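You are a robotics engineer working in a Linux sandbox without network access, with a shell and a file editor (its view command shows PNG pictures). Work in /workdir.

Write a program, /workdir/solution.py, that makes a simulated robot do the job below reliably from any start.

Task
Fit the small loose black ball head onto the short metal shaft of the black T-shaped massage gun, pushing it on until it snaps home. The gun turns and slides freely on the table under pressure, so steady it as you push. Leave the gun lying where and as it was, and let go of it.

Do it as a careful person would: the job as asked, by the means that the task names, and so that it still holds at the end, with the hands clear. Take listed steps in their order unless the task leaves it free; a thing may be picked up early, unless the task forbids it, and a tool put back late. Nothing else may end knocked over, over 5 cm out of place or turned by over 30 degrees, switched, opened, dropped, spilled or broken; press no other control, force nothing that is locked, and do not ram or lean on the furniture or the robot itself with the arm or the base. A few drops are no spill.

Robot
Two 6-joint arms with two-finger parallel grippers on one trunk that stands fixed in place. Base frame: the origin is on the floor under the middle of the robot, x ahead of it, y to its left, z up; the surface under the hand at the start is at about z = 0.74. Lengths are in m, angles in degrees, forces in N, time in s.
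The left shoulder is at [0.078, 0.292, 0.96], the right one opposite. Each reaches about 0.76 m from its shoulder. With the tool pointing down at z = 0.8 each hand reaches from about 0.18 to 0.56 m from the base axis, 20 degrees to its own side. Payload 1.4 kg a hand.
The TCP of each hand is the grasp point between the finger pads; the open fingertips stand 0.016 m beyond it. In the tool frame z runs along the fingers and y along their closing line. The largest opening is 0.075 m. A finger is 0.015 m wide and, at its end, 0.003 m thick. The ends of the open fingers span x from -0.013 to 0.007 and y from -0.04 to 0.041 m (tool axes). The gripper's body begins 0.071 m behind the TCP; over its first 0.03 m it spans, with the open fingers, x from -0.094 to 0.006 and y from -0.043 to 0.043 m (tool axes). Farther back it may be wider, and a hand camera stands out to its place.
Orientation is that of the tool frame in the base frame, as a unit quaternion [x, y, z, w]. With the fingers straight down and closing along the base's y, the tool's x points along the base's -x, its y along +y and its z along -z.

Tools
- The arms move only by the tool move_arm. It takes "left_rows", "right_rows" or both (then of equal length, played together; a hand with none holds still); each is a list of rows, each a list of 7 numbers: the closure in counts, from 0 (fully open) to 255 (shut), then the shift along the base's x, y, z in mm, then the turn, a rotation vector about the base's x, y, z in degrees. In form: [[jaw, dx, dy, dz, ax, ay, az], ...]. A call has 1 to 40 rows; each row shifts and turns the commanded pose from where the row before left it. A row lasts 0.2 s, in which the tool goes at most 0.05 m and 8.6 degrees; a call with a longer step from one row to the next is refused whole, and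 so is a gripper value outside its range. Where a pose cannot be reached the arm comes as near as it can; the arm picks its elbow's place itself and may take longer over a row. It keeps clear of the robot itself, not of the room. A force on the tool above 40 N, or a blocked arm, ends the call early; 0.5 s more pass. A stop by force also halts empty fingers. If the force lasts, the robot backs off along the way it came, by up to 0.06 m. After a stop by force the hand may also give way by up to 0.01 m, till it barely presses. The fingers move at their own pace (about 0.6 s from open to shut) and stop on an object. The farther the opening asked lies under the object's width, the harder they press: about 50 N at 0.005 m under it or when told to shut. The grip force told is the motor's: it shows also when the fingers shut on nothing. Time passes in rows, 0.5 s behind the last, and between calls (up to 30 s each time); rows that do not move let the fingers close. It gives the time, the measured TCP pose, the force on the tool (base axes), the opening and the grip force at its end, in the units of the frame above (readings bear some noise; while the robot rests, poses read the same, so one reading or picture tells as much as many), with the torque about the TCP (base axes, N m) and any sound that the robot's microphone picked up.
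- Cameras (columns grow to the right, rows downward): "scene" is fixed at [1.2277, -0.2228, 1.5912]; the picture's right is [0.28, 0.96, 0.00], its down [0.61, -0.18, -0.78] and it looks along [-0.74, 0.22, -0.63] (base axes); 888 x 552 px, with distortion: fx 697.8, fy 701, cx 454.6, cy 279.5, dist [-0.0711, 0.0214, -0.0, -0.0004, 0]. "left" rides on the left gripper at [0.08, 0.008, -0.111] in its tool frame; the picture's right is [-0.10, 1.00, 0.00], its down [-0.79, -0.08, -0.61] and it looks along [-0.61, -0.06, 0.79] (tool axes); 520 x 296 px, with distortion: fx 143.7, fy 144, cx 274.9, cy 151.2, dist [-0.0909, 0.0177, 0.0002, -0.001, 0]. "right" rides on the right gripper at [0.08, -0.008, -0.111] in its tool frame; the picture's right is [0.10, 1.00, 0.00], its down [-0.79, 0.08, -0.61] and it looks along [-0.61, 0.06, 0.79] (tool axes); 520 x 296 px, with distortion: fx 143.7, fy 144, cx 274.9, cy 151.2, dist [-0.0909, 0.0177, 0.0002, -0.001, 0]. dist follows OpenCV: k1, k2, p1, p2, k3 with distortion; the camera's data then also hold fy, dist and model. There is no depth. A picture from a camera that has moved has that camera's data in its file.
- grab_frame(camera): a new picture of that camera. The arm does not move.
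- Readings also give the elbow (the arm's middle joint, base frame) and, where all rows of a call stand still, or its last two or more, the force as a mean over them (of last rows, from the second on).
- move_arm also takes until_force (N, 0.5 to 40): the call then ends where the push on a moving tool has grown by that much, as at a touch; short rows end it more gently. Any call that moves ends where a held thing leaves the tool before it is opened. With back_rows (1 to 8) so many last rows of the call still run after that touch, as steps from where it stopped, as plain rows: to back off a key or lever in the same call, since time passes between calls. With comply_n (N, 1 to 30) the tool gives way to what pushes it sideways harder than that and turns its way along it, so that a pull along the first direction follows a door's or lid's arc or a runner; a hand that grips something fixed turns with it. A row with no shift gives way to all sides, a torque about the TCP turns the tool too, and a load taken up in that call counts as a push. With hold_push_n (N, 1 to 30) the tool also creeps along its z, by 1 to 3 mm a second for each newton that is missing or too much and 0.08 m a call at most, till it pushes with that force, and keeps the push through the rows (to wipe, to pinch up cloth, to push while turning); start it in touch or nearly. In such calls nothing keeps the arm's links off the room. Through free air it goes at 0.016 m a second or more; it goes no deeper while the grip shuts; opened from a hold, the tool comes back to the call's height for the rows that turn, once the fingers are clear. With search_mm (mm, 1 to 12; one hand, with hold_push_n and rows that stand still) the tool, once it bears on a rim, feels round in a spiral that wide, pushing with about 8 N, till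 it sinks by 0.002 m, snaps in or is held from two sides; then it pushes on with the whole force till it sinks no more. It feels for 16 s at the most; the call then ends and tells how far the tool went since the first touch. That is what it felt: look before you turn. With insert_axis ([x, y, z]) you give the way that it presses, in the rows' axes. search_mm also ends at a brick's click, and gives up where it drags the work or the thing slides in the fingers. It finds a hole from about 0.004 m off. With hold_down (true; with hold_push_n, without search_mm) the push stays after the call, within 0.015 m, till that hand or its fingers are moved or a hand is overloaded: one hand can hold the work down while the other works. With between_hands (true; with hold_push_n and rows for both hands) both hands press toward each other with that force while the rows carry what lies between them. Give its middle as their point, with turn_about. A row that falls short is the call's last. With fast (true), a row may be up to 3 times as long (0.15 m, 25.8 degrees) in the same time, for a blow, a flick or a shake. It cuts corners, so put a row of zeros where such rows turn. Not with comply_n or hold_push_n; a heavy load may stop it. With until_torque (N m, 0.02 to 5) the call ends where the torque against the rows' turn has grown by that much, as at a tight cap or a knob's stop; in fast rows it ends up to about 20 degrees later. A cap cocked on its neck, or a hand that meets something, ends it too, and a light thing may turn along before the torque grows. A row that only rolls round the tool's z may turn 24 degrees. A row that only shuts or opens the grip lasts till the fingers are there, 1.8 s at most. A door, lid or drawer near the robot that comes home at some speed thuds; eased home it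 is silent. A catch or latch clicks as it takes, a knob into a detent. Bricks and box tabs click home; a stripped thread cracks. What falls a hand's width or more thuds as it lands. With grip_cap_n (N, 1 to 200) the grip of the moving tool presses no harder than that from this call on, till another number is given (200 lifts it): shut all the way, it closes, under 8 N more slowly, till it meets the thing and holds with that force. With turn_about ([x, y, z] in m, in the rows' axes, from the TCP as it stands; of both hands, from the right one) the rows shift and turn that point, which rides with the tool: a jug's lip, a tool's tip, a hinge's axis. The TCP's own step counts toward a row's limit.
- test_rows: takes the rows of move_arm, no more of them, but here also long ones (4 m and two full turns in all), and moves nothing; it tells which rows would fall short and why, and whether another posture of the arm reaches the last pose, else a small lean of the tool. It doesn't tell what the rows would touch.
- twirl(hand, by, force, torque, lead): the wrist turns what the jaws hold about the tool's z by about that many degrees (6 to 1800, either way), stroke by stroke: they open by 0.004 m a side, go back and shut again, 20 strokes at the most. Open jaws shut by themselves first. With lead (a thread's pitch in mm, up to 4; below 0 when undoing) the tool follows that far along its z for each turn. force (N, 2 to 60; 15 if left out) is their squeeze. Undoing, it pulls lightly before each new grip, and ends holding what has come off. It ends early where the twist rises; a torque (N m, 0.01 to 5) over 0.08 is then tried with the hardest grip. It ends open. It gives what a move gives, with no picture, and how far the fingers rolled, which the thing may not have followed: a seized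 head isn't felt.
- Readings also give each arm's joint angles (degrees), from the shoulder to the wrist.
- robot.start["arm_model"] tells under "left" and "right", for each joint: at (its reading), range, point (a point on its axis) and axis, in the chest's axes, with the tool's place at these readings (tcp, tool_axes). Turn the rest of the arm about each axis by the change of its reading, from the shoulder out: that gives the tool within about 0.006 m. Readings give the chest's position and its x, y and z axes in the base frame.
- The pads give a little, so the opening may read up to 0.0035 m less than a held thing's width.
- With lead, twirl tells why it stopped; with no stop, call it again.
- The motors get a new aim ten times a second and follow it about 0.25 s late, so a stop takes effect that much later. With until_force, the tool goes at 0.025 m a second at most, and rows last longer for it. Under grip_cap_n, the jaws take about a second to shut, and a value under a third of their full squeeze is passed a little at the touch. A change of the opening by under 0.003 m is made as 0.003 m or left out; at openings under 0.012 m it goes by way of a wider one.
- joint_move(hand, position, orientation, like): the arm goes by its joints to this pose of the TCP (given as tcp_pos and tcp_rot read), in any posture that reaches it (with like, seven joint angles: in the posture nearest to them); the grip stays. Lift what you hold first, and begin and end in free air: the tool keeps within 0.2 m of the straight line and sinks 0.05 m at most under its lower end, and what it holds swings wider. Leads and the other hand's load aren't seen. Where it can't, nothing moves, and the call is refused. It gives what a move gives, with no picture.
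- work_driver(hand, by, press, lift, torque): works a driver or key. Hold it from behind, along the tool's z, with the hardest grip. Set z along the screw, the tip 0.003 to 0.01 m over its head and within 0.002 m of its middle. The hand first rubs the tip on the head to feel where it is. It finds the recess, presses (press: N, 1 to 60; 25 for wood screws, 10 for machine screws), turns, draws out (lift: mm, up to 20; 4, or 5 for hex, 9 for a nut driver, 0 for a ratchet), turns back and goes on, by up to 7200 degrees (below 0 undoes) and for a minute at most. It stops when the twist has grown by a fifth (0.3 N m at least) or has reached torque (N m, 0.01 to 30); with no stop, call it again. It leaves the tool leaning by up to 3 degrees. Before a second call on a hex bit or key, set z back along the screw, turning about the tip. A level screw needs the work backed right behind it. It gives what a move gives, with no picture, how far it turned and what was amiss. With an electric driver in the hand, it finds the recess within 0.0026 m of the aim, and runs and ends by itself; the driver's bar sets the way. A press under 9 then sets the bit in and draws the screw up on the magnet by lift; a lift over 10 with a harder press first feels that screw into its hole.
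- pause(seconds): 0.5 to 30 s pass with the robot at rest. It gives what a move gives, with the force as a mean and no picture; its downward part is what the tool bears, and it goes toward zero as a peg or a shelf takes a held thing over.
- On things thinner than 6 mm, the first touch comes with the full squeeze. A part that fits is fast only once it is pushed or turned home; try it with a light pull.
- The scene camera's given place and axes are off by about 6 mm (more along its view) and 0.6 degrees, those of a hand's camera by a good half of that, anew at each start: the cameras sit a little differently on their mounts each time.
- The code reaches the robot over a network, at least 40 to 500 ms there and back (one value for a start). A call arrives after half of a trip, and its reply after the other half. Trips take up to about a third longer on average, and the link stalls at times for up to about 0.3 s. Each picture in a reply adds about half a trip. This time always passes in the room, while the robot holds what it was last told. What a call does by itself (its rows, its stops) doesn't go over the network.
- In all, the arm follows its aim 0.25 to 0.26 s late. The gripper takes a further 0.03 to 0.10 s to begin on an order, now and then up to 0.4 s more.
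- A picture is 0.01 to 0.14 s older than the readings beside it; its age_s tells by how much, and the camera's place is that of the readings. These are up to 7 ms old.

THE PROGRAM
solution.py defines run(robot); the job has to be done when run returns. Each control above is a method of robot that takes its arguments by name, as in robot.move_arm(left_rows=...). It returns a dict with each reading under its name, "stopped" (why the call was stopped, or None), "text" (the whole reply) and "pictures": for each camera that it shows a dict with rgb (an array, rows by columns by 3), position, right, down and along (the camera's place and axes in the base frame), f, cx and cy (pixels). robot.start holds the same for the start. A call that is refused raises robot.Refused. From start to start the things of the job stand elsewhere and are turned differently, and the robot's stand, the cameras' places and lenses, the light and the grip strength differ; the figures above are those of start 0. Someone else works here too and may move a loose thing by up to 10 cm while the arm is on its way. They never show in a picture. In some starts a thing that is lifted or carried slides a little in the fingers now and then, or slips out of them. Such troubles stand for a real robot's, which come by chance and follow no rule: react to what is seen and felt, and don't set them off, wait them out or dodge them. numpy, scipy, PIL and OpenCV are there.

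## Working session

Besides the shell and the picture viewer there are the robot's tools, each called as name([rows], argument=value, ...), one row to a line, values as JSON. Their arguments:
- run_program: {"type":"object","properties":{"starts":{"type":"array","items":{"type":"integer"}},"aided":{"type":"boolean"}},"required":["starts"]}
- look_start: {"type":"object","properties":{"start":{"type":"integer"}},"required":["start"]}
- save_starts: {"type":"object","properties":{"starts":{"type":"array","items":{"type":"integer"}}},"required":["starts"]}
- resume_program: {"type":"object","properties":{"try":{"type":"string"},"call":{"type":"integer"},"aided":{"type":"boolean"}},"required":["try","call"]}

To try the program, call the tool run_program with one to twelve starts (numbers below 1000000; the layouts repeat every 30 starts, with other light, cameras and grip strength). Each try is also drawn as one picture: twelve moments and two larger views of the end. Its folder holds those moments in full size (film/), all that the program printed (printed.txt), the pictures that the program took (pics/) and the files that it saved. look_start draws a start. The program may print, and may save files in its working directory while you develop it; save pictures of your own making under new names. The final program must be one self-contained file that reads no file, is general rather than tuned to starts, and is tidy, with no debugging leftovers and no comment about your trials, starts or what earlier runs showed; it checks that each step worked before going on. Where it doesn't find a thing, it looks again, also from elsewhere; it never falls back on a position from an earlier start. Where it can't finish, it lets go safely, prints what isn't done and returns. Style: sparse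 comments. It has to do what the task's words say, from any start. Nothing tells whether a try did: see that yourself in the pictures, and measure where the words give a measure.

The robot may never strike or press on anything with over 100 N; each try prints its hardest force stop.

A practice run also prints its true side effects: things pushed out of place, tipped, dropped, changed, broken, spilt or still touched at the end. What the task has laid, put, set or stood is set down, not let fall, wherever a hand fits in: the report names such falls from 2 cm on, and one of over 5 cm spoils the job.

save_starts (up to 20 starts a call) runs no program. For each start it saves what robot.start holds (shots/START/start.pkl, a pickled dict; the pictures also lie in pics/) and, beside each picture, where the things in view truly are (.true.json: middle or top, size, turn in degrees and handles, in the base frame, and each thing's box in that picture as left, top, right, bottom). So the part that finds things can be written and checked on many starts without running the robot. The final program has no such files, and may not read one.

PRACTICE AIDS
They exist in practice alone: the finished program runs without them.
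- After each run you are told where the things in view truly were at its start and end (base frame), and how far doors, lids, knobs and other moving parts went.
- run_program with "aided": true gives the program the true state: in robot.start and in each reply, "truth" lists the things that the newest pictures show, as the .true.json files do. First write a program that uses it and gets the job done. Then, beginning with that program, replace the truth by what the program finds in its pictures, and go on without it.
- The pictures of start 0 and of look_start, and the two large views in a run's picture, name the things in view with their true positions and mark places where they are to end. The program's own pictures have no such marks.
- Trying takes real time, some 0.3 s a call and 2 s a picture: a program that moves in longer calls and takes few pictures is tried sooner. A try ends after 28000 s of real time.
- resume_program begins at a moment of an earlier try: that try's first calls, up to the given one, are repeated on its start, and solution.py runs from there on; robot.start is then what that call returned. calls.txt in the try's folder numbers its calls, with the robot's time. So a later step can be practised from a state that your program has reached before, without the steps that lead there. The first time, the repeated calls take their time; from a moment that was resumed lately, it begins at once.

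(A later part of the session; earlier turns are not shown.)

```bash
cd /workdir; cat dev/p1.py
```

```text
"""Fit the loose ball head onto the shaft of the massage gun.

One hand steadies the gun where it lies while the other picks the ball up, keeps it the same way up
and pushes it on. Lengths are in m, forces in N and angles in rad.
"""
from contextlib import suppress
from itertools import product

import cv2
import numpy as np
from scipy.ndimage import binary_opening, distance_transform_edt, map_coordinates, median_filter
from scipy.spatial.distance import cdist
from scipy.spatial.transform import Rotation

HANDS = ("left", "right")
OTHER = {"left": "right", "right": "left"}
UP = np.array([0.0, 0.0, 1.0])
DEG = np.pi / 180
TABLE = 0.74
WORK_SPOT = np.array([0.43, 0.05])  # well within the reach of both hands

# Gun frame: origin in the middle of the barrel's front face, x along the shaft, z up.
# A cylinder is (one end, other end, radius).
BARREL = (np.array([-0.105, 0, 0]), np.zeros(3), 0.021)
HANDLE = (np.array([-0.06, 0, 0]), np.array([-0.06, -0.115, 0]), 0.018)
SHAFT = (np.zeros(3), np.array([0.013, 0, 0]), 0.004)
GUN_MIDDLE = np.array([-0.056, -0.035, 0])
SEAT = np.array([0.028, 0, 0.0005])
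BALL_RADIUS = 0.015
BALL_TOPPLED = 28 * DEG  # a nudge tips the upright ball about this far, and its looks don't tell


class Trouble(Exception):
    """A step did not work."""


def unit(v):
    return v / np.linalg.norm(v, axis=-1, keepdims=True)


def dot(a, b):
    return (a * b).sum(-1)


def size(v):
    return np.linalg.norm(v, axis=-1)


def rot(vector):
    return cv2.Rodrigues(np.asarray(vector, float))[0]


def rotvec(matrix):
    return Rotation.from_matrix(matrix).as_rotvec()


def turn(angle):
    return Rotation.from_rotvec(np.multiply.outer(angle, UP)).as_matrix()


def grid(*axes):
    return np.stack(np.meshgrid(*axes, indexing="ij"), -1).reshape(-1, len(axes)).astype(float)


# ---------------------------------------------------------------- arms

# Joints: swing, shoulder, elbow, wrist pitch, wrist yaw, roll.
ARM_BASE = {"left": np.array([0.06, 0.3, 0.96]), "right": np.array([0.06, -0.3, 0.96])}
SHOULDER_OFFSET, UPPER_ARM, FOREARM, WRIST_LINK = 0.02, 0.264, 0.2523, 0.074
FOREARM_KINK = 13.76 * DEG
WRIST_IN_TOOL = np.array([-0.044, 0, -0.1663])
JOINT_MIN = np.array([-140, -88, 12, -88, -78, -118]) * DEG
JOINT_MAX = np.array([140, 118, 149, 88, 78, 118]) * DEG
STIFFNESS = np.array([80.0, 80, 80, 10, 10, 10])
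HAND_WEIGHT_AT = np.array([-0.044, 0, -0.12])
WRIST_GIVE = np.array([0, 0, 0, 9.5, 9.5, 0]) * DEG  # for each metre of the weight's lever
BEAM_CORNER = np.array([0.16, 0.87])

# Tool frame; a finger's y counts outward from its pad.
FINGER_SPHERES = np.array([
    [-0.003, 0.002, 0.009, 0.007], [-0.004, 0.004, -0.004, 0.010], [-0.008, 0.009, -0.022, 0.014],
    [-0.010, 0.012, -0.040, 0.016], [-0.036, 0.010, -0.040, 0.014], [-0.012, 0.016, -0.062, 0.018],
    [-0.045, 0.016, -0.062, 0.018], [-0.078, 0.016, -0.062, 0.018]])
PALM_SPHERES = np.array([
    [-0.02, 0.022, -0.084, 0.026], [-0.02, -0.022, -0.084, 0.026], [-0.07, 0.022, -0.084, 0.026],
    [-0.07, -0.022, -0.084, 0.026], [-0.044, 0, -0.12, 0.034], [-0.044, 0, -0.166, 0.04],
    [0.01, 0, -0.114, 0.013], [0.04, 0, -0.116, 0.013], [0.062, 0, -0.118, 0.016], [0.087, 0, -0.12, 0.024]])
FINGER_CORNERS = np.array([
    [0.006, 0, 0.016], [0.006, 0.003, 0.016], [-0.005, 0, 0.016], [-0.005, 0.003, 0.016],
    [0.006, 0, -0.07], [0.006, 0.036, -0.06], [-0.075, 0, -0.065], [-0.075, 0.02, -0.065]])
FINGER_INNER_EDGE = np.array([[-0.001, 0, 0.0156], [-0.0056, 0, 0.0136], [-0.0085, 0, 0.0107], [-0.018, 0, -0.0006]])
FINGER_OUTER_EDGE = np.array([[0.005, 0.0044, 0.0075], [0.005, 0.0077, -0.0079], [0.005, 0.0155, -0.0267]])
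FINGER_PARTS = 2 * len(FINGER_SPHERES)


def inverse(hand, position, axes):
    """Joint angles for tool poses, NaN where out of reach."""
    wrist = position + axes @ WRIST_IN_TOOL - ARM_BASE[hand]
    swing = np.arctan2(wrist[..., 1], wrist[..., 0])
    ahead = np.stack([np.cos(swing), np.sin(swing), 0 * swing], -1)
    across = np.cross(UP, ahead)
    x, z = axes[..., 0], axes[..., 2]
    slope = np.arctan2(z[..., 2], dot(z, ahead))
    slope = np.where(slope > np.pi / 2, slope - 2 * np.pi, slope)
    x0 = np.cross(across, np.cos(slope)[..., None] * ahead + np.sin(slope)[..., None] * UP)
    out = dot(wrist, ahead) - SHOULDER_OFFSET - WRIST_LINK * np.cos(slope)
    high = wrist[..., 2] - WRIST_LINK * np.sin(slope)
    cosine = (out ** 2 + high ** 2 - UPPER_ARM ** 2 - FOREARM ** 2) / (2 * UPPER_ARM * FOREARM)
    bend = np.arccos(np.where(abs(cosine) <= 1, cosine, np.nan))
    rise = np.arctan2(high, out) + np.arctan2(FOREARM * np.sin(bend), UPPER_ARM + FOREARM * np.cos(bend))
    return np.stack([swing, np.pi / 2 - rise, bend, rise - bend - FOREARM_KINK - slope,
                     np.arcsin(np.clip(dot(z, across), -1, 1)), np.arctan2(dot(x, np.cross(z, x0)), dot(x, x0))], -1)


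def chain(hand, joints):
    """Tool position and axes, and a point on each joint's axis with its direction."""
    swing, shoulder, bend, pitch, yaw, roll = np.moveaxis(joints[..., None], -2, 0)
    ahead = np.cos(swing) * [1, 0, 0] + np.sin(swing) * [0, 1, 0]
    across = np.cross(UP, ahead)
    points = [ARM_BASE[hand] + 0 * ahead, ARM_BASE[hand] + SHOULDER_OFFSET * ahead]
    slope = np.pi / 2
    for length, angle in ((UPPER_ARM, shoulder), (FOREARM, bend), (WRIST_LINK, pitch + FOREARM_KINK)):
        slope = slope - angle
        link = np.cos(slope) * ahead + np.sin(slope) * UP
        points.append(points[-1] + length * link)
    z = np.cos(yaw) * link + np.sin(yaw) * across
    x0 = np.cross(across, link)
    x = np.cos(roll) * x0 + np.sin(roll) * np.cross(z, x0)
    axes = np.stack([x, np.cross(z, x), z], -1)
    directions = np.stack([UP + 0 * z, across, across, across, -x0, z], -2)
    return points[-1] - axes @ WRIST_IN_TOOL, axes, np.stack(points + points[-1:], -2), directions


def forward(hand, joints):
    return chain(hand, joints)[:2]


def jacobian(hand, joints):
    """The tool's shift and turn for a turn of each joint."""
    position, _, points, directions = chain(hand, joints)
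    return np.c_[np.cross(directions, position - points), directions].T


def droop(hand, joints):
    """How far the hand's weight bends the wrist's joints beyond their readings."""
    position, axes, points, directions = chain(hand, joints)
    return WRIST_GIVE * np.cross(position + axes @ HAND_WEIGHT_AT - points, directions)[:, 2]


def joint_margin(joints):
    return np.nan_to_num(np.minimum(joints - JOINT_MIN, JOINT_MAX - joints).min(-1), nan=-1.0)


def finger(points, side, gap):
    return (points[:, :3] + [0, gap / 2, 0]) * [1, side, 1]


def arm_spheres(hand, joints, gap):
    """Centres and radii of spheres that cover an arm, the fingers first."""
    position, axes, points, directions = chain(hand, joints)
    local = np.vstack([finger(FINGER_SPHERES, 1, gap), finger(FINGER_SPHERES, -1, gap), PALM_SPHERES[:, :3]])
    shoulder, elbow, pitch, wrist = (points[..., i, :] for i in (1, 2, 3, 4))
    motor = directions[..., 4, :]
    links = [wrist + 0.065 * motor, pitch, (pitch + wrist) / 2 + 0.03 * motor]
    links += [elbow + (pitch - elbow) * k + 0.02 * UP for k in (0, 0.25, 0.5, 0.75)]
    links += [shoulder + (elbow - shoulder) * k for k in (0.3, 0.55, 0.8)]
    centres = np.concatenate([position[..., None, :] + local @ np.swapaxes(axes, -1, -2), np.stack(links, -2)], -2)
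    return centres, np.r_[np.tile(FINGER_SPHERES[:, 3], 2), PALM_SPHERES[:, 3], 0.042, 0.048, 0.04, [0.052] * 7]


# ---------------------------------------------------------------- outlines

def cylinder_distance(points, cylinder):
    a, b, radius = cylinder
    length, axis = size(b - a), unit(b - a)
    along = (points - a) @ axis
    beside = size(points - a - along[..., None] * axis) - radius
    beyond = abs(along - length / 2) - length / 2
    return np.minimum(np.maximum(beside, beyond), 0) + np.hypot(np.maximum(beside, 0), np.maximum(beyond, 0))


def gun_distance(points, gun):
    local = (points - gun[0]) @ gun[1]
    return np.minimum(cylinder_distance(local, BARREL), cylinder_distance(local, HANDLE))


def sight_meets(eye, points, cylinder):
    a, b, radius = cylinder
    length, axis = size(b - a), unit(b - a)
    ray, origin = points - eye, eye - a
    flat_ray, flat_origin = ray - np.outer(ray @ axis, axis), origin - (origin @ axis) * axis
    square, half = dot(flat_ray, flat_ray), flat_ray @ flat_origin
    root = np.sqrt(np.maximum(half ** 2 - square * (flat_origin @ flat_origin - radius ** 2), 0))
    ends = np.sort(np.outer([-origin @ axis, length - origin @ axis], 1 / (ray @ axis + 1e-12)), 0)
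    return np.maximum((-half - root) / square, ends[0]) < np.minimum((-half + root) / square, ends[1])


def circle(axis, count):
    u = unit(np.cross(axis, [0.3, 0.5, 0.8]))
    angle = np.arange(count) * 2 * np.pi / count
    return np.outer(np.cos(angle), u) + np.outer(np.sin(angle), np.cross(axis, u))


def gun_outline(eye):
    """Points of the gun's silhouette as seen from eye, and their outward normals."""
    points, normals = [], []
    for a, b, radius in (BARREL, HANDLE):
        axis = unit(b - a)
        toward = eye - a - ((eye - a) @ axis) * axis
        sine = min(radius / size(toward), 1)
        for side in (1, -1):
            normal = sine * unit(toward) + side * np.sqrt(1 - sine ** 2) * np.cross(axis, unit(toward))
            points.append(a + np.outer(np.linspace(0.03, 0.97, 32), b - a) + radius * normal)
            normals.append(np.tile(normal, (32, 1)))
        ring = circle(axis, 44)
        for end in (a, b):
            points.append(end + radius * ring)
            normal = unit(np.cross(np.cross(axis, ring), points[-1] - eye))
            normals.append(normal * np.sign(dot(normal, points[-1] - (a + b) / 2))[:, None])
    points, normals = np.vstack(points), np.vstack(normals)
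    hidden = np.any([sight_meets(eye, points + step * normals, part) for step in (0.0002, 0.003)
                     for part in (BARREL, HANDLE, SHAFT[:2] + (0.005,))], 0)
    return points[~hidden], normals[~hidden]


def ball_outline(eye):
    sine = BALL_RADIUS / size(eye)
    normals = sine * unit(eye) + np.sqrt(1 - sine ** 2) * circle(unit(eye), 48)
    return BALL_RADIUS * normals, normals


def finger_outline(eye, gap):
    points, normals = [], []
    for side in (1, -1):
        for edge, outward in ((FINGER_INNER_EDGE, -side), (FINGER_OUTER_EDGE, side)):
            corners = finger(edge, side, gap)
            for a, b in zip(corners, corners[1:]):
                count = int(size(b - a) / 0.002)
                points.append(a + np.outer((np.arange(count) + 0.5) / count, b - a))
                normal = unit(np.cross(b - a, points[-1] - eye))
                normals.append(normal * np.sign(normal[:, 1:2]) * outward)
    return np.vstack(points), np.vstack(normals)


BLOB = np.vstack([np.sin(a) * UP + np.cos(a) * circle(UP, 12) for a in np.linspace(-1.4, 1.4, 7)])


# ---------------------------------------------------------------- seeing

def disc(radius):
    return cv2.getStructuringElement(cv2.MORPH_ELLIPSE, (2 * radius + 1, 2 * radius + 1))


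class View:
    """A picture with its lens."""

    def __init__(self, picture):
        self.rgb = np.asarray(picture["rgb"])
        self.grey = self.rgb.astype(np.float32).mean(2) + 8
        self.tone = np.log(cv2.GaussianBlur(self.grey, (0, 0), 0.7))
        self.position = np.array(picture["position"], float)
        self.axes = Rotation.from_matrix(np.array([picture[k] for k in ("right", "down", "along")]).T).as_matrix()
        self.focal = np.array([picture["f"], picture.get("fy", picture["f"])])
        self.centre = np.array([picture["cx"], picture["cy"]])
        self.distortion = np.array(picture.get("dist", np.zeros(5)), float)

    def project(self, points, eye, axes):
        local = (points - eye) @ axes
        depth = np.maximum(local[..., 2], 0.004)
        x, y = local[..., 0] / depth, local[..., 1] / depth
        k1, k2, p1, p2, k3 = self.distortion
        r2 = np.minimum(x * x + y * y, 8)
        radial = 1 + r2 * (k1 + r2 * (k2 + r2 * k3))
        return np.stack([x * radial + 2 * p1 * x * y + p2 * (r2 + 2 * x * x),
                         y * radial + 2 * p2 * x * y + p1 * (r2 + 2 * y * y)], -1) * self.focal + self.centre

    def sample(self, image, pixels):
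        index = np.clip(np.rint(pixels), 0, np.array(image.shape[::-1]) - 1).astype(int)
        return image[index[..., 1], index[..., 0]]

    def edges(self, pixels, normals, reach):
        """How far along each normal a dark thing gives way to the bright table, whether it clearly does, and a weight.

        The weight is low for edges that are softer than the others, as the borders of shadows are.
        """
        steps = np.arange(-reach.max() - 2.5, reach.max() + 2.6, 0.25)
        line = pixels[:, None] + normals[:, None] * steps[:, None]
        profile = map_coordinates(self.grey, [line[..., 1], line[..., 0]], order=1, mode="nearest")
        slope = (profile[:, 14:-6] - profile[:, 6:-14]) / np.sqrt(profile[:, 14:-6])
        peak = (slope * (abs(steps[10:-10]) <= reach[:, None])).argmax(1)
        window = np.take_along_axis(profile, peak[:, None] + np.arange(21), 1)
        dark, bright = window[:, :3].mean(1), window[:, -3:].mean(1)
        share = np.clip((window - dark[:, None]) / np.maximum(bright - dark, 1)[:, None], -0.2, 1.2)
        offset = steps[peak + 10] + 0.25 * (10.5 - share.sum(1))
        steepness = share[:, 15] - share[:, 5]
        clear = (bright > 1.5 * dark) & (steepness > 0.55) & (abs(offset) < reach)
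        crispness = median_filter(steepness, 5) / np.percentile(np.r_[steepness[clear], 0.55], 70)
        return offset, clear, np.clip((crispness - 0.7) / 0.2, 0.1, 1) ** 2


GUN, BALL = slice(0, 6), slice(6, 9)
POSE_ERROR = {"scene": slice(9, 15), "left": slice(15, 21), "right": slice(21, 27)}
MOUNT_ERROR = {"left": slice(27, 30), "right": slice(30, 33)}
EDGE_BIAS = {"scene": 33, "left": 34, "right": 35}
JOINT_ERROR = {"left": slice(36, 42), "right": slice(42, 48)}
JOINT_SPREAD = np.array([0.8, 0.35, 0.35, 2, 2, 2]) * DEG
HAND_SPREAD = np.r_[[0.003] * 3, [1 * DEG] * 3]  # beyond what the joints' fixed errors explain
LOOSE = {"gun": (GUN, np.array([0.05, 0.05, 0.0004, 0.005, 0.003, 0.4])),
         "ball": (BALL, np.array([0.05, 0.05, 0.0002]))}
SURE = {"gun": 0.6, "ball": 0.8}  # the share of its outline that must fit for a thing to be taken as found
NEARBY = grid(*[np.arange(-0.015, 0.0151, 0.003)] * 2, np.arange(-0.012, 0.0121, 0.004))


def on_table(thing, state):
    """A loose thing's part of the state, with the thing lying on the table."""
    if thing == "gun":
        return [*state[:2], TABLE + 0.0203, 0.02, 0, state[5]]
    return [*state[BALL][:2], TABLE + BALL_RADIUS]


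class Tracker:
    """Kalman filter over the gun, the ball and the errors of arms and cameras, fed by outline edges.

    The gun is its middle with roll, pitch and yaw. The ball is in the frame of its bearer (a hand or the gun), if any.
< truncated lines 325-436 >
... = self.frame(hand)
        self.state[:2] = (position + axes @ before[1].T @ (self.state[:3] - before[0]))[:2]
        self.state[5] += rotvec(axes @ before[1].T)[2]
        self.settle_gun(0.004)

    def touch_table(self, hand):
        """Take in that the table bears a hand up; False if the fingertips are too high for that."""
        tips = np.vstack([finger(FINGER_INNER_EDGE, side, self.gap[hand]) for side in (1, -1)])

        def height(state):
            return self.placed(hand, tips, state)[:, 2].min(keepdims=True) - TABLE
        if height(self.state) > 0.012:
            return False
        self.loosen(POSE_ERROR[hand], 0.6 * HAND_SPREAD)
        slope = derivative(height, self.state)
        gain = self.cov @ slope.T / (slope @ self.cov @ slope.T + 0.001 ** 2)
        self.state, self.cov = self.state - gain @ height(self.state), self.cov - gain @ slope @ self.cov
        return True

    def eye(self, camera, view, state):
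        if camera == "scene":
            error = state[POSE_ERROR[camera]]
            return view.position + error[:3], rot(error[3:]) @ view.axes
        position, axes = self.frame(camera, state)
        return position + axes @ (self.mount[camera][0] + state[MOUNT_ERROR[camera]]), axes @ self.mount[camera][1]

    def outline(self, thing, eye, state):
        origin, axes = self.frame(thing, state)
        eye = (eye - origin) @ axes
        if thing in HANDS:
            return finger_outline(eye, self.gap[thing])
        return gun_outline(eye) if thing == "gun" else ball_outline(eye)

    def placed(self, thing, points, state):
        origin, axes = self.frame(thing, state)
        return origin + points @ axes.T

    def cover(self, camera, view, state):
        """The pixels that each known thing and each arm takes up."""
        bodies = {"ball": [self.placed("ball", BALL_RADIUS * BLOB, state)], "gun": [
            self.placed("gun", np.vstack([end + r * circle(unit(b - a), 24) for end in (a, (a + b) / 2, b)]), state)
            for a, b, r in (BARREL, HANDLE, SHAFT)]}
        eye, axes = self.eye(camera, view, state)
        for hand in HANDS:
            centres, radii = arm_spheres(hand, self.joints(hand), self.gap[hand])
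            centres = self.placed(hand, (centres - self.read[hand][0]) @ self.read[hand][1], state)
            bodies[hand] = [self.placed(hand, finger(FINGER_CORNERS, side, self.gap[hand]), state) for side in (1, -1)]
            bodies[hand] += [centre + radius * BLOB for centre, radius in list(zip(centres, radii))[FINGER_PARTS:]
                             if (centre - eye) @ axes[:, 2] > 0.6 * radius]
        masks = {thing: np.zeros(view.grey.shape, np.uint8) for thing in bodies}
        for thing, clouds in bodies.items():
            for cloud in clouds:
                cloud = cloud[(cloud - eye) @ axes[:, 2] > 0.004]
                if len(cloud):
                    pixels = np.rint(view.project(cloud, eye, axes)).astype(np.int32)
                    cv2.fillConvexPoly(masks[thing], cv2.convexHull(pixels), 1)
        return masks

    @staticmethod
    def open_to_view(masks, but=None):
        free = ~np.any([mask for thing, mask in masks.items() if thing != but], 0)
        free[:3] = free[-3:] = free[:, :3] = free[:, -3:] = False
        return free

    def match(self, camera, view, thing, state, free, shifts, depth):
        """For each shift of a thing, how well its dark-on-bright outline fits (1 at best) and how much of it shows."""
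        eye, axes = self.eye(camera, view, state)
        points, normals = self.outline(thing, eye, state)
        skip = 1
        if thing in LOOSE:
            skip, depth = 3, np.clip(3.2 * size(self.frame(thing, state)[0] - eye) / view.focal[0], depth, 0.009)
        rims = [self.placed(thing, (points + k * normals)[::skip], state) for k in (-depth, depth)]
        inner, outer = (view.project(rim + shifts[:, None], eye, axes) for rim in rims)
        shown = view.sample(free, inner) & view.sample(free, outer)
        contrast = np.clip((view.sample(view.tone, outer) - view.sample(view.tone, inner)) / 0.3 - 1, -1, 1)
        return (contrast * shown).sum(1) / np.maximum(shown.sum(1), 1), shown.mean(1)

    def search(self, camera, view, thing, state, free, shifts, turns, depth, least):
        """The state with a thing shifted and turned to where at least a share `least` of it fits best, and that fit."""
        best, found = 0, (None, 0)
        frame = self.frame(self.bearer, state)[1] if thing == "ball" and self.bearer else np.eye(3)
        for angle in turns if thing == "gun" else [0]:
            trial = state.copy()
            trial[5] += angle
            fit, shown = self.match(camera, view, thing, trial, free, shifts, depth)
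            fair = (fit > (0.3 if thing in self.gripped else 0.55)) & (shown > least)
            score = np.where(fair, fit * np.sqrt(shown), 0)
            score -= 0.08 * size(shifts) / size(shifts).max() + 0.02 * abs(angle) / max(turns)
            if score.max() > best:
                best, found = score.max(), (trial, fit[score.argmax()])
                trial[LOOSE[thing][0]][:3] += shifts[score.argmax()] @ frame
        return found

    def find(self, camera, view, thing, state, free):
        """The state with a thing put about where the picture shows it, or None."""
        near = NEARBY, np.array([0, -4, 4]) * DEG, 0.004, 0.12
        known, part = thing in self.known, LOOSE[thing][0]
        found, fit = self.search(camera, view, thing, state, free, *near) if known else (None, 0)
        if fit > 0.85 or thing in self.gripped:
            return found
        lying = state.copy()
        lying[part] = on_table(thing, state)
        step, span, swing = (0.008 if thing == "gun" else 0.004), (0.14 if known else 0.3), (40 if known else 180)
        shifts = grid(np.arange(-span, span, step), 1.2 * np.arange(-span, span, step), [0])
        turns = np.arange(-swing, swing + 1, 10) * DEG
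        rough, better = self.search(camera, view, thing, lying, free, shifts, turns, step + 0.001, 0.45)
        if better < max(fit + 0.1, 0.6):
            return found
        refined, _ = self.search(camera, view, thing, rough, free, *near)
        return rough if refined is None else refined

    def calibrate(self, hand, picture):
        """Find how a hand's camera sits from the open fingers in its picture."""
        view, state = View(picture), self.state.copy()
        shifts = grid(*[np.arange(-0.009, 0.0091, 0.001)] * 3)
        free = self.open_to_view(self.cover(hand, view, state), hand)
        fit, _ = self.match(hand, view, hand, state, free, shifts @ self.frame(hand)[1].T, 0.002)
        state[MOUNT_ERROR[hand]] -= shifts[(fit - 10 * size(shifts)).argmax()]
        self.state, self.cov = self.fit(hand, view, [hand], state, 3)[:2]

    def fit(self, camera, view, things, state, reach):
        """Refine a state against the edges.

        Also gives its covariance, its clash with the belief, and the shares of each outline that fit and that show.
        """
        prior = np.linalg.inv(self.cov)
        for stage, reach in enumerate(np.geomspace(reach, 1.5, 5 + int(reach / 7))):
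            if stage in (0, 2, 4):
                masks = self.cover(camera, view, state)
                free = {thing: self.open_to_view(masks, thing) for thing in things}
            eye = self.eye(camera, view, state)
            outlines = {thing: self.outline(thing, eye[0], state) for thing in things}

            def pixels(state, out=0.0):
                points = [self.placed(thing, rim + out * outward, state) for thing, (rim, outward) in outlines.items()]
                return view.project(np.vstack(points), *self.eye(camera, view, state))
            at = pixels(state)
            millimetre = pixels(state, 0.001) - at + 1e-9
            normals, blur = unit(millimetre), np.hypot(0.45, 0.2 * size(millimetre))
            at = at + state[EDGE_BIAS[camera]] * normals
            owner = np.concatenate([[thing] * len(outlines[thing][0]) for thing in things])
            offset, clear, crisp = view.edges(at, normals, np.where(owner == "gun", reach, min(reach, 6)))
            shown = np.zeros(len(at), bool)
            for thing in things:
                shown |= (owner == thing) & np.all([view.sample(free[thing], at + k * normals) for k in (-2, 1, 4)], 0)
            slope = derivative(lambda state: dot(pixels(state), normals) + state[EDGE_BIAS[camera]], state)
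            step = np.zeros(len(state))
            for scale in np.geomspace(reach, max(reach / 4, 0.4), 4):
                outlying = (offset - slope @ step) / (2 * blur * scale)
                weight = (clear & shown) * crisp / (blur * (1 + outlying ** 2)) ** 2
                information = prior + slope.T @ (slope * weight[:, None])
                step = np.linalg.solve(information, slope.T @ (weight * offset) - prior @ (state - self.state))
            state = state + step
        good = clear & shown & (abs(offset - slope @ step) < 1.8 * blur)
        found = {thing: (good[owner == thing].mean(), shown[owner == thing].mean()) for thing in things}
        return state, np.linalg.inv(information), (state - self.state) @ prior @ (state - self.state), found

    def see(self, camera, picture):
        """Take in a picture; tells for the gun and the ball whether each is "seen", "missing" or "hidden"."""
        view = View(picture)
        if camera in HANDS:
            axes = view.axes @ self.mount[camera][1].T
            self.moved_to(camera, view.position - axes @ self.mount[camera][0], axes)
        self.loosen(GUN, [0.0001] * 3 + [0.001] * 3)
        self.loosen(BALL, [0.0006, 0.0001, 0.0006] if camera == self.carrier else [0.0001] * 3)
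        guess, things, report = self.state.copy(), [], {}
        for thing in LOOSE:
            free = self.open_to_view(self.cover(camera, view, guess), thing)
            fit, shown = self.match(camera, view, thing, guess, free, np.zeros((1, 3)), 0.004)
            report[thing] = "missing" if shown[0] > 0.3 and fit[0] < 0 else "hidden"
            found = self.find(camera, view, thing, guess, free)
            if found is not None:
                guess = found
                things.append(thing)
        fingers = [camera] if camera in HANDS and self.gap[camera] > 0.07 else []
        belief = self.state, self.cov
        anew, doubt = [thing for thing in things if thing not in self.known], False
        while things:
            self.state, self.cov = belief[0].copy(), belief[1].copy()
            if doubt:
                self.unsettle(4)
            for thing in anew:
                self.reset(LOOSE[thing][0], on_table(thing, guess), LOOSE[thing][1])
            fits = [self.fit(camera, view, things + fingers, guess, 6)]
            if "gun" in things and fits[0][3]["gun"][0] < 0.85 * fits[0][3]["gun"][1]:
                fits.append(self.fit(camera, view, things + fingers, guess, 18))
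            merits = [sum(good for good, _ in found.values()) - 0.003 * clash for _, _, clash, found in fits]
            state, cov, clash, found = fits[np.argmax(merits)]
            movable = [thing for thing in things if thing not in self.gripped and thing not in anew]
            poor = [thing for thing in things
                    if found[thing][0] < max(0.08, (SURE[thing] if thing in anew else 0.45) * found[thing][1])]
            glimpsed = [thing for thing in things if found[thing][0] < 0.25 and clash > 10]
            if clash > 35 and movable and not glimpsed:
                anew.append(max(movable, key=lambda thing: size((guess - belief[0])[LOOSE[thing][0]][:2])))
            elif glimpsed or poor:
                dropped = (glimpsed + poor)[0]
                things.remove(dropped)
                guess[LOOSE[dropped][0]] = belief[0][LOOSE[dropped][0]]
                anew = [thing for thing in things if thing not in self.known]
            elif clash > 20 and not doubt:
                guess, doubt = state, True
            else:
                belief = state, cov
                break
        self.state, self.cov = belief
        for thing in self.known.intersection(anew):  # it was moved, and may not have come to rest yet
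            self.loosen(LOOSE[thing][0], 0.2 * LOOSE[thing][1])
        self.known.update(things)
        return {thing: "seen" if thing in things else report[thing] for thing in LOOSE}


def derivative(function, state):
    base = function(state)
    return np.stack([(function(state + step) - base) / 1e-6 for step in 1e-6 * np.eye(len(state))], -1)


class Clutter:
    """Whatever else may stand on the table: all space through which no picture has shown something plain and bright."""

    CORNER, CELL, SHAPE = np.array([0.1, -0.55, TABLE + 0.008]), 0.01, (75, 115, 36)

    def __init__(self, tracker):
        self.tracker = tracker
        self.cells = self.CORNER + self.CELL * grid(*map(np.arange, self.SHAPE))
        self.solid = self.cells[:, 0] > 0.32
        self.distances = None

    @staticmethod
    def plain(view, masks):
        """The wide, smooth, bright and colourless stretches of a picture."""
        calm = cv2.medianBlur(view.rgb, 7)
        grey = calm.mean(2) + 8
        plain = (grey > 0.4 * np.percentile(grey, 75)) & (np.ptp(calm, axis=2) < 0.3 * grey)
        plain &= cv2.dilate(grey, disc(2)) < 1.13 * cv2.erode(grey, disc(2))
        loose = cv2.dilate(masks["gun"] | masks["ball"], disc(5)) > 0
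        plain = (plain | loose) & ~(masks["left"] | masks["right"]).astype(bool)
        wide = cv2.morphologyEx(plain.astype(np.uint8), cv2.MORPH_OPEN, disc(len(grey) // 30))
        patches = cv2.connectedComponents(wide)[1]
        return (patches > 0) & (np.bincount(patches.ravel())[patches] > 0.025 * patches.size) & ~loose

    def carve(self, camera, picture):
        tracker, view = self.tracker, View(picture)
        eye, axes = tracker.eye(camera, view, tracker.state)
        plain = np.pad(self.plain(view, tracker.cover(camera, view, tracker.state))[1:-1, 1:-1], 1)
        ahead = (self.cells - eye) @ axes[:, 2] >= 0.05
        self.solid &= ~(ahead & view.sample(plain, view.project(self.cells, eye, axes)))
        if "gun" in tracker.known:
            self.solid &= gun_distance(self.cells, tracker.frame("gun")) > 0.03
        if "ball" in tracker.known:
            self.solid &= size(self.cells - tracker.frame("ball")[0]) > 0.045
        solid = self.solid.reshape(self.SHAPE)
        tops = np.cumsum(solid - 0.5, 2).argmax(2)
        standing = (np.arange(self.SHAPE[2]) <= tops[..., None]) & solid[..., :1]
        self.distances = self.CELL * distance_transform_edt(~binary_opening(standing, np.ones((2, 2, 1))))

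    def distance(self, points):
        index = np.rint((points - self.CORNER) / self.CELL).astype(int)
        inside = np.clip(index, 0, np.array(self.SHAPE) - 1)
        return np.hypot(self.distances[tuple(np.moveaxis(inside, -1, 0))], self.CELL * size(index - inside))
```

```bash
cd /workdir; sed -n 320,440p dev/p1.py; head -60 runs/077_start168/log.txt | cut -c1-260
```

```text
class Tracker:
    """Kalman filter over the gun, the ball and the errors of arms and cameras, fed by outline edges.

    The gun is its middle with roll, pitch and yaw. The ball is in the frame of its bearer (a hand or the gun), if any.
    """

    def __init__(self, start):
        self.state = np.r_[WORK_SPOT, np.zeros(4), WORK_SPOT, np.zeros(40)]
        self.cov = np.diag(np.r_[LOOSE["gun"][1], LOOSE["ball"][1], [0.008] * 3, [0.6 * DEG] * 3,
                                 HAND_SPREAD, HAND_SPREAD, [0.003] * 6, [0.3] * 3, JOINT_SPREAD, JOINT_SPREAD] ** 2)
        self.known, self.gripped, self.bearer = set(), set(), None
        self.read, self.gap, self.force, self.mount, self.levers, self.droop = ({} for _ in range(6))
        self.follow(start)
        for hand in HANDS:
            view, (position, axes) = View(start["pictures"][hand]), self.read[hand]
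            self.mount[hand] = (view.position - position) @ axes, axes.T @ view.axes

    @property
    def carrier(self):
        return self.bearer if self.bearer in HANDS else None

    def frame(self, thing, state=None):
        """Position and axes of the gun, the ball or a hand's tool."""
        state = self.state if state is None else state
        if thing == "gun":
            axes = rot(state[5] * UP) @ rot([state[3], state[4], 0])
            return state[:3] - axes @ GUN_MIDDLE, axes
        if thing == "ball":
            position, axes = self.frame(self.bearer, state) if self.bearer else (np.zeros(3), np.eye(3))
            return position + axes @ state[BALL], np.eye(3)
        position, axes = self.read[thing]
        error = self.pose_error(thing, state)
        return position + error[:3], rot(error[3:]) @ axes

    def pose_error(self, hand, state):
        return state[POSE_ERROR[hand]] + self.levers[hand] @ (state[JOINT_ERROR[hand]] + self.droop[hand])

    def ball_on_gun(self):
        origin, axes = self.frame("gun")
        return (self.frame("ball")[0] - origin) @ axes

    def as_read(self, hand, position, axes):
        error = self.pose_error(hand, self.state)
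        return position - error[:3], rot(-error[3:]) @ axes

    def joints(self, hand):
        return inverse(hand, *self.read[hand])

    def follow(self, reply):
        for hand in HANDS:
            self.gap[hand], self.force[hand] = reply[hand + "_finger_gap"], np.array(reply[hand + "_wrist_force"])
            axes = Rotation.from_quat(reply[hand + "_tcp_rot"]).as_matrix()
            self.moved_to(hand, np.array(reply[hand + "_tcp_pos"]), axes)

    def moved_to(self, hand, position, axes):
        before = self.read.get(hand, (position, axes))
        motion = np.r_[position - before[0], rotvec(axes @ before[1].T)]
        shift, angle = size(motion[:3]), size(motion[3:])
        if hand == self.carrier and size(self.ball_on_gun() - SEAT) < 0.005:
            # Once the shaft holds the ball, the joints flex and the hand makes only a part of the motion read.
            self.cov[POSE_ERROR[hand], POSE_ERROR[hand]] += np.outer(motion, motion) * 0.4 / max(1, shift / 0.01) ** 2
        play = np.clip(0.4 * shift, 0.0001, 0.0006)
        drift = np.repeat([size([play, 0.02 * shift, 0.008 * angle]), size([4 * play, 0.1 * shift, 0.04 * angle])], 3)
        drift = np.minimum(drift, 0.95 * HAND_SPREAD)
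        keep = np.ones(len(self.state))
        keep[POSE_ERROR[hand]] = np.sqrt(1 - (drift / HAND_SPREAD) ** 2)
        self.state, self.cov = self.state * keep, self.cov * np.outer(keep, keep)
        self.loosen(POSE_ERROR[hand], drift)
        self.read[hand] = position, axes
        self.levers[hand], self.droop[hand] = jacobian(hand, self.joints(hand)), droop(hand, self.joints(hand))

    def loosen(self, part, spread):
        self.cov[part, part] += np.diag(np.square(spread))

    def unsettle(self, much):
        """Allow for the hands and what they grip to have given way."""
        for hand in HANDS:
            self.loosen(POSE_ERROR[hand], much * np.repeat([0.0007, 0.003], 3))
        if "gun" in self.gripped:
            self.loosen(GUN, much * np.array([0.0007, 0.0007, 0.0003, 0.004, 0.007, 0.007]))
        if "ball" in self.gripped:
            self.loosen(BALL, much * np.array([0.0005, 0.0001, 0.0005]))

    def reset(self, part, value, spread):
        self.state[part] = value
        self.cov[part, :] = self.cov[:, part] = 0
        self.loosen(part, spread)

    def take_ball(self, hand):
        def in_tool(state):
            position, axes = self.frame(hand, state)
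            return np.r_[state[GUN], (self.frame("ball", state)[0] - position) @ axes, state[BALL.stop:]]
        slope = derivative(in_tool, self.state)
        self.state, self.cov, self.bearer = in_tool(self.state), slope @ self.cov @ slope.T, hand
        self.loosen(BALL, [0.0007] * 3)
        self.reset(slice(7, 8), 0, [0.0003])
        self.gripped.add("ball")

    def seat_ball(self, play):
        self.bearer = "gun"
        self.reset(BALL, SEAT, [play] * 3)

    def lose_ball(self):
        self.reset(BALL, self.frame("ball")[0], LOOSE["ball"][1])
        self.bearer = None
        self.gripped.discard("ball")
        self.known.discard("ball")

    def settle_gun(self, play):
        """Take the gun to lie flat on the table, having shifted by about `play`."""
        self.loosen(GUN, play * np.array([1, 1, 0, 0, 0, 10]))
        self.reset(slice(2, 5), on_table("gun", self.state)[2:5], play * np.array([0.3, 4, 4]))

    def carry_gun(self, hand, before):
        """Let the gun follow the hand that has slid it, whose frame was `before`."""
        position, axes = self.frame(hand)
        self.state[:2] = (position + axes @ before[1].T @ (self.state[:3] - before[0]))[:2]
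        self.state[5] += rotvec(axes @ before[1].T)[2]
        self.settle_gun(0.004)

L   0 scene ss c1 g86/100 b100/100 est[-116.9  105.6   -8. ] true[-117.6  106.6   -6. ] tilt0/1 dg[ 4.5 -0.5 -0.1]0.6 db[ 6.5  0.5  0. ]
L   0 left  ss c13 g77/80 b77/77 l93/93 est[-116.8  105.9   -8.2] true[-117.6  106.6   -6. ] tilt0/1 dg[15.5 -3.2 -0. ]0.4 db[16.6 -2.3 -0. ]
L   0 right hs c4 b100/100 r52/68 est[-116.8  106.    -8.2] true[-117.6  106.6   -6. ] tilt0/1 dg[14.1 -2.9  0. ]0.3 db[15.  -2.1 -0. ]
# survey
    1   7.8 move l7 p[  357.2   298.1  1024. ] F[-0.8 -1.7 -2.1] g75.0 true[-117.6  106.6   -6. ] t0 
    2   9.8 move r7 p[ 360.3 -299.8 1028.4] F[-0.6 -0.1  0.3] g75.0 true[-117.6  106.6   -6. ] t0 
L   3 left  ss c7 g93/100 b100/100 l84/100 est[-116.8  106.4   -8.2] true[-117.6  106.6   -6. ] tilt0/1 dg[15.3 -3.7 -0. ]0.3 db[15.6 -3.1  0. ]
L   4 right ss c5 g98/100 b100/100 r61/100 est[-117.1  106.1   -8. ] true[-117.6  106.6   -6. ] tilt0/1 dg[13.4 -2.2 -0.1]-0.0 db[13.3 -1.5  0. ]
L   5 scene ss c1 g88/100 b100/100 est[-116.8  106.    -8. ] true[-117.6  106.6   -6. ] tilt0/1 dg[13.3 -1.8 -0.1]0.1 db[13.4 -1.   0. ]
# take_both
# fetch_ball
# locate gun
L   6 scene ss c0 g88/100 b100/100 est[-116.8  106.    -8.1] true[-117.6  106.6   -6. ] tilt0/1 dg[13.2 -1.7 -0.1]0.1 db[13.4 -0.8 -0. ]
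# locate ball
L   7 scene ss c0 g89/100 b100/100 est[-116.8  105.9   -8.1] true[-117.6  106.6   -6. ] tilt0/1 dg[13.2 -1.6 -0.1]0.1 db[13.5 -0.6 -0. ]
# plan 2.77 carrier left hold [-60.8 -38.2] 95/40/6 pick 30/-30/0 slide[-127  -24   60] 3.1s
# close_in left ball [-1.   0.   8.5] [ 2.   0.7  1.6]
    8  19.0 move l24 p[480.1 -61.3 826.7] F[-7.3 11.6  0.9] g75.0 true[ -7.9 116.6  -6. ] t0 
L   9 left  ms c4 b100/100 l100/100 est[-116.8  105.9   -8.1] true[ -7.9 116.6  -6. ] tilt0/1 dg[-36.2  54.9  -0.2]-15.8 db[14.9 -3.5  0. ]
L  10 scene ms c0 b100/100 est[-116.8  105.9   -8.1] true[ -7.9 116.6  -6. ] tilt0/1 dg[-36.3  54.9  -0.2]-15.8 db[14.9 -3.4  0. ]
   11  21.6 move l4 p[480.  -59.4 815.4] F[ 0.5 -0.2  0.2] g75.0 true[ -7.9 116.6  -6. ] t0 
L  12 left  ms c4 b100/100 l100/100 est[-116.8  106.    -8.1] true[ -7.9 116.6  -6. ] tilt0/1 dg[-35.6  54.1  -0.2]-15.8 db[15.5 -4.3  0. ]
L  13 scene ms c0 b100/100 est[-116.8  106.    -8.1] true[ -7.9 116.6  -6. ] tilt0/1 dg[-35.6  54.2  -0.2]-15.8 db[15.5 -4.2  0. ]
   14  24.4 move l5 p[481.1 -63.4 797.6] F[-4.3  7.   1.1] g75.0 true[ -7.9 116.6  -6. ] t0 
L  15 left  ms c3 b100/100 l100/100 est[-116.8  106.    -8.1] true[ -7.9 116.6  -6. ] tilt0/1 dg[-35.   53.5  -0.2]-15.8 db[16.2 -4.9  0. ]
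L  16 scene ms c0 b100/100 est[-116.8  106.    -8.1] true[ -7.9 116.6  -6. ] tilt0/1 dg[-35.   53.6  -0.2]-15.7 db[16.2 -4.9  0. ]
   17  27.4 move l6 p[482.2 -66.  771.2] F[ 1.9 -2.5  0.3] g75.0 true[ -7.9 116.6  -6. ] t0 
L  18 left  ms c3 b100/100 l100/100 est[-116.8  106.    -8.1] true[ -7.9 116.6  -6. ] tilt0/1 dg[-34.2  52.7  -0.3]-15.7 db[17.  -5.7  0. ]
L  19 scene ms c0 b100/100 est[-116.8  106.    -8.1] true[ -7.9 116.6  -6. ] tilt0/1 dg[-34.2  52.8  -0.3]-15.7 db[17.  -5.7  0.1]
   20  29.3 move l1 p[481.2 -65.1 769. ] F[ 2.7 -3.4 -0.1] g55.0 true[ -7.9 116.6  -6. ] t0 
   21  30.7 move l4 p[483.8 -68.  767.5] F[ 0.7 -0.9  0.2] g55.0 true[ -7.9 116.6  -6. ] t0 
   22  32.0 move l4 p[482.  -65.4 761.4] F[ 0.5 -1.2 -0.1] g55.0 true[ -7.9 116.6  -6. ] t0 
   23  33.4 move l4 p[481.9 -64.7 759.1] F[ 2.1 -3.  -1.2] g55.0 true[ -7.9 116.6  -6. ] t0 
   24  34.8 move l4 p[481.1 -65.1 760.3] F[-0.3  0.5 -1.5] g55.0 true[ -7.9 116.6  -6. ] t0 
   25  36.1 move l4 p[483.1 -66.2 763.9] F[ 1.8 -1.9 -1.8] g55.0 true[ -7.9 116.6  -6. ] t0 
Traceback (most recent call last):
  File "/workdir/dev/shim.py", line 73, in run
    try: sol.run(Proxy(robot))
         ~~~~~~~^^^^^^^^^^^^^^
  File "/workdir/dev/sol.py", line 1523, in run
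    return job.work()
           ~~~~~~~~^^
  File "/workdir/dev/sol.py", line 1474, in work
    self.slide_gun(self.take_both(), 0.012)
                   ~~~~~~~~~~~~~~^^
  File "/workdir/dev/shim.py", line 61, in g
    try: return f(s,*a,**k)
                ~^^^^^^^^^^
  File "/workdir/dev/sol.py", line 1267, in take_both
    self.fetch_ball()
    ~~~~~~~~~~~~~~~^^
  File "/workdir/dev/shim.py", line 61, in g
    try: return f(s,*a,**k)
                ~^^^^^^^^^^
  File "/workdir/dev/sol.py", line 1219, in fetch_ball
    if self.close_in(hand, "ball", BALL_IN_TOOL, grasp, BALL_SLACK, BALL_STAGES):
       ~~~~~~~~~~~~~^^^^^^^^^^^^^^^^^^^^^^^^^^^^^^^^^^^^^^^^^^^^^^^^^^^^^^^^^^^^
  File "/workdir/dev/shim.py", line 61, in g
    try: return f(s,*a,**k)
                ~^^^^^^^^^^
```

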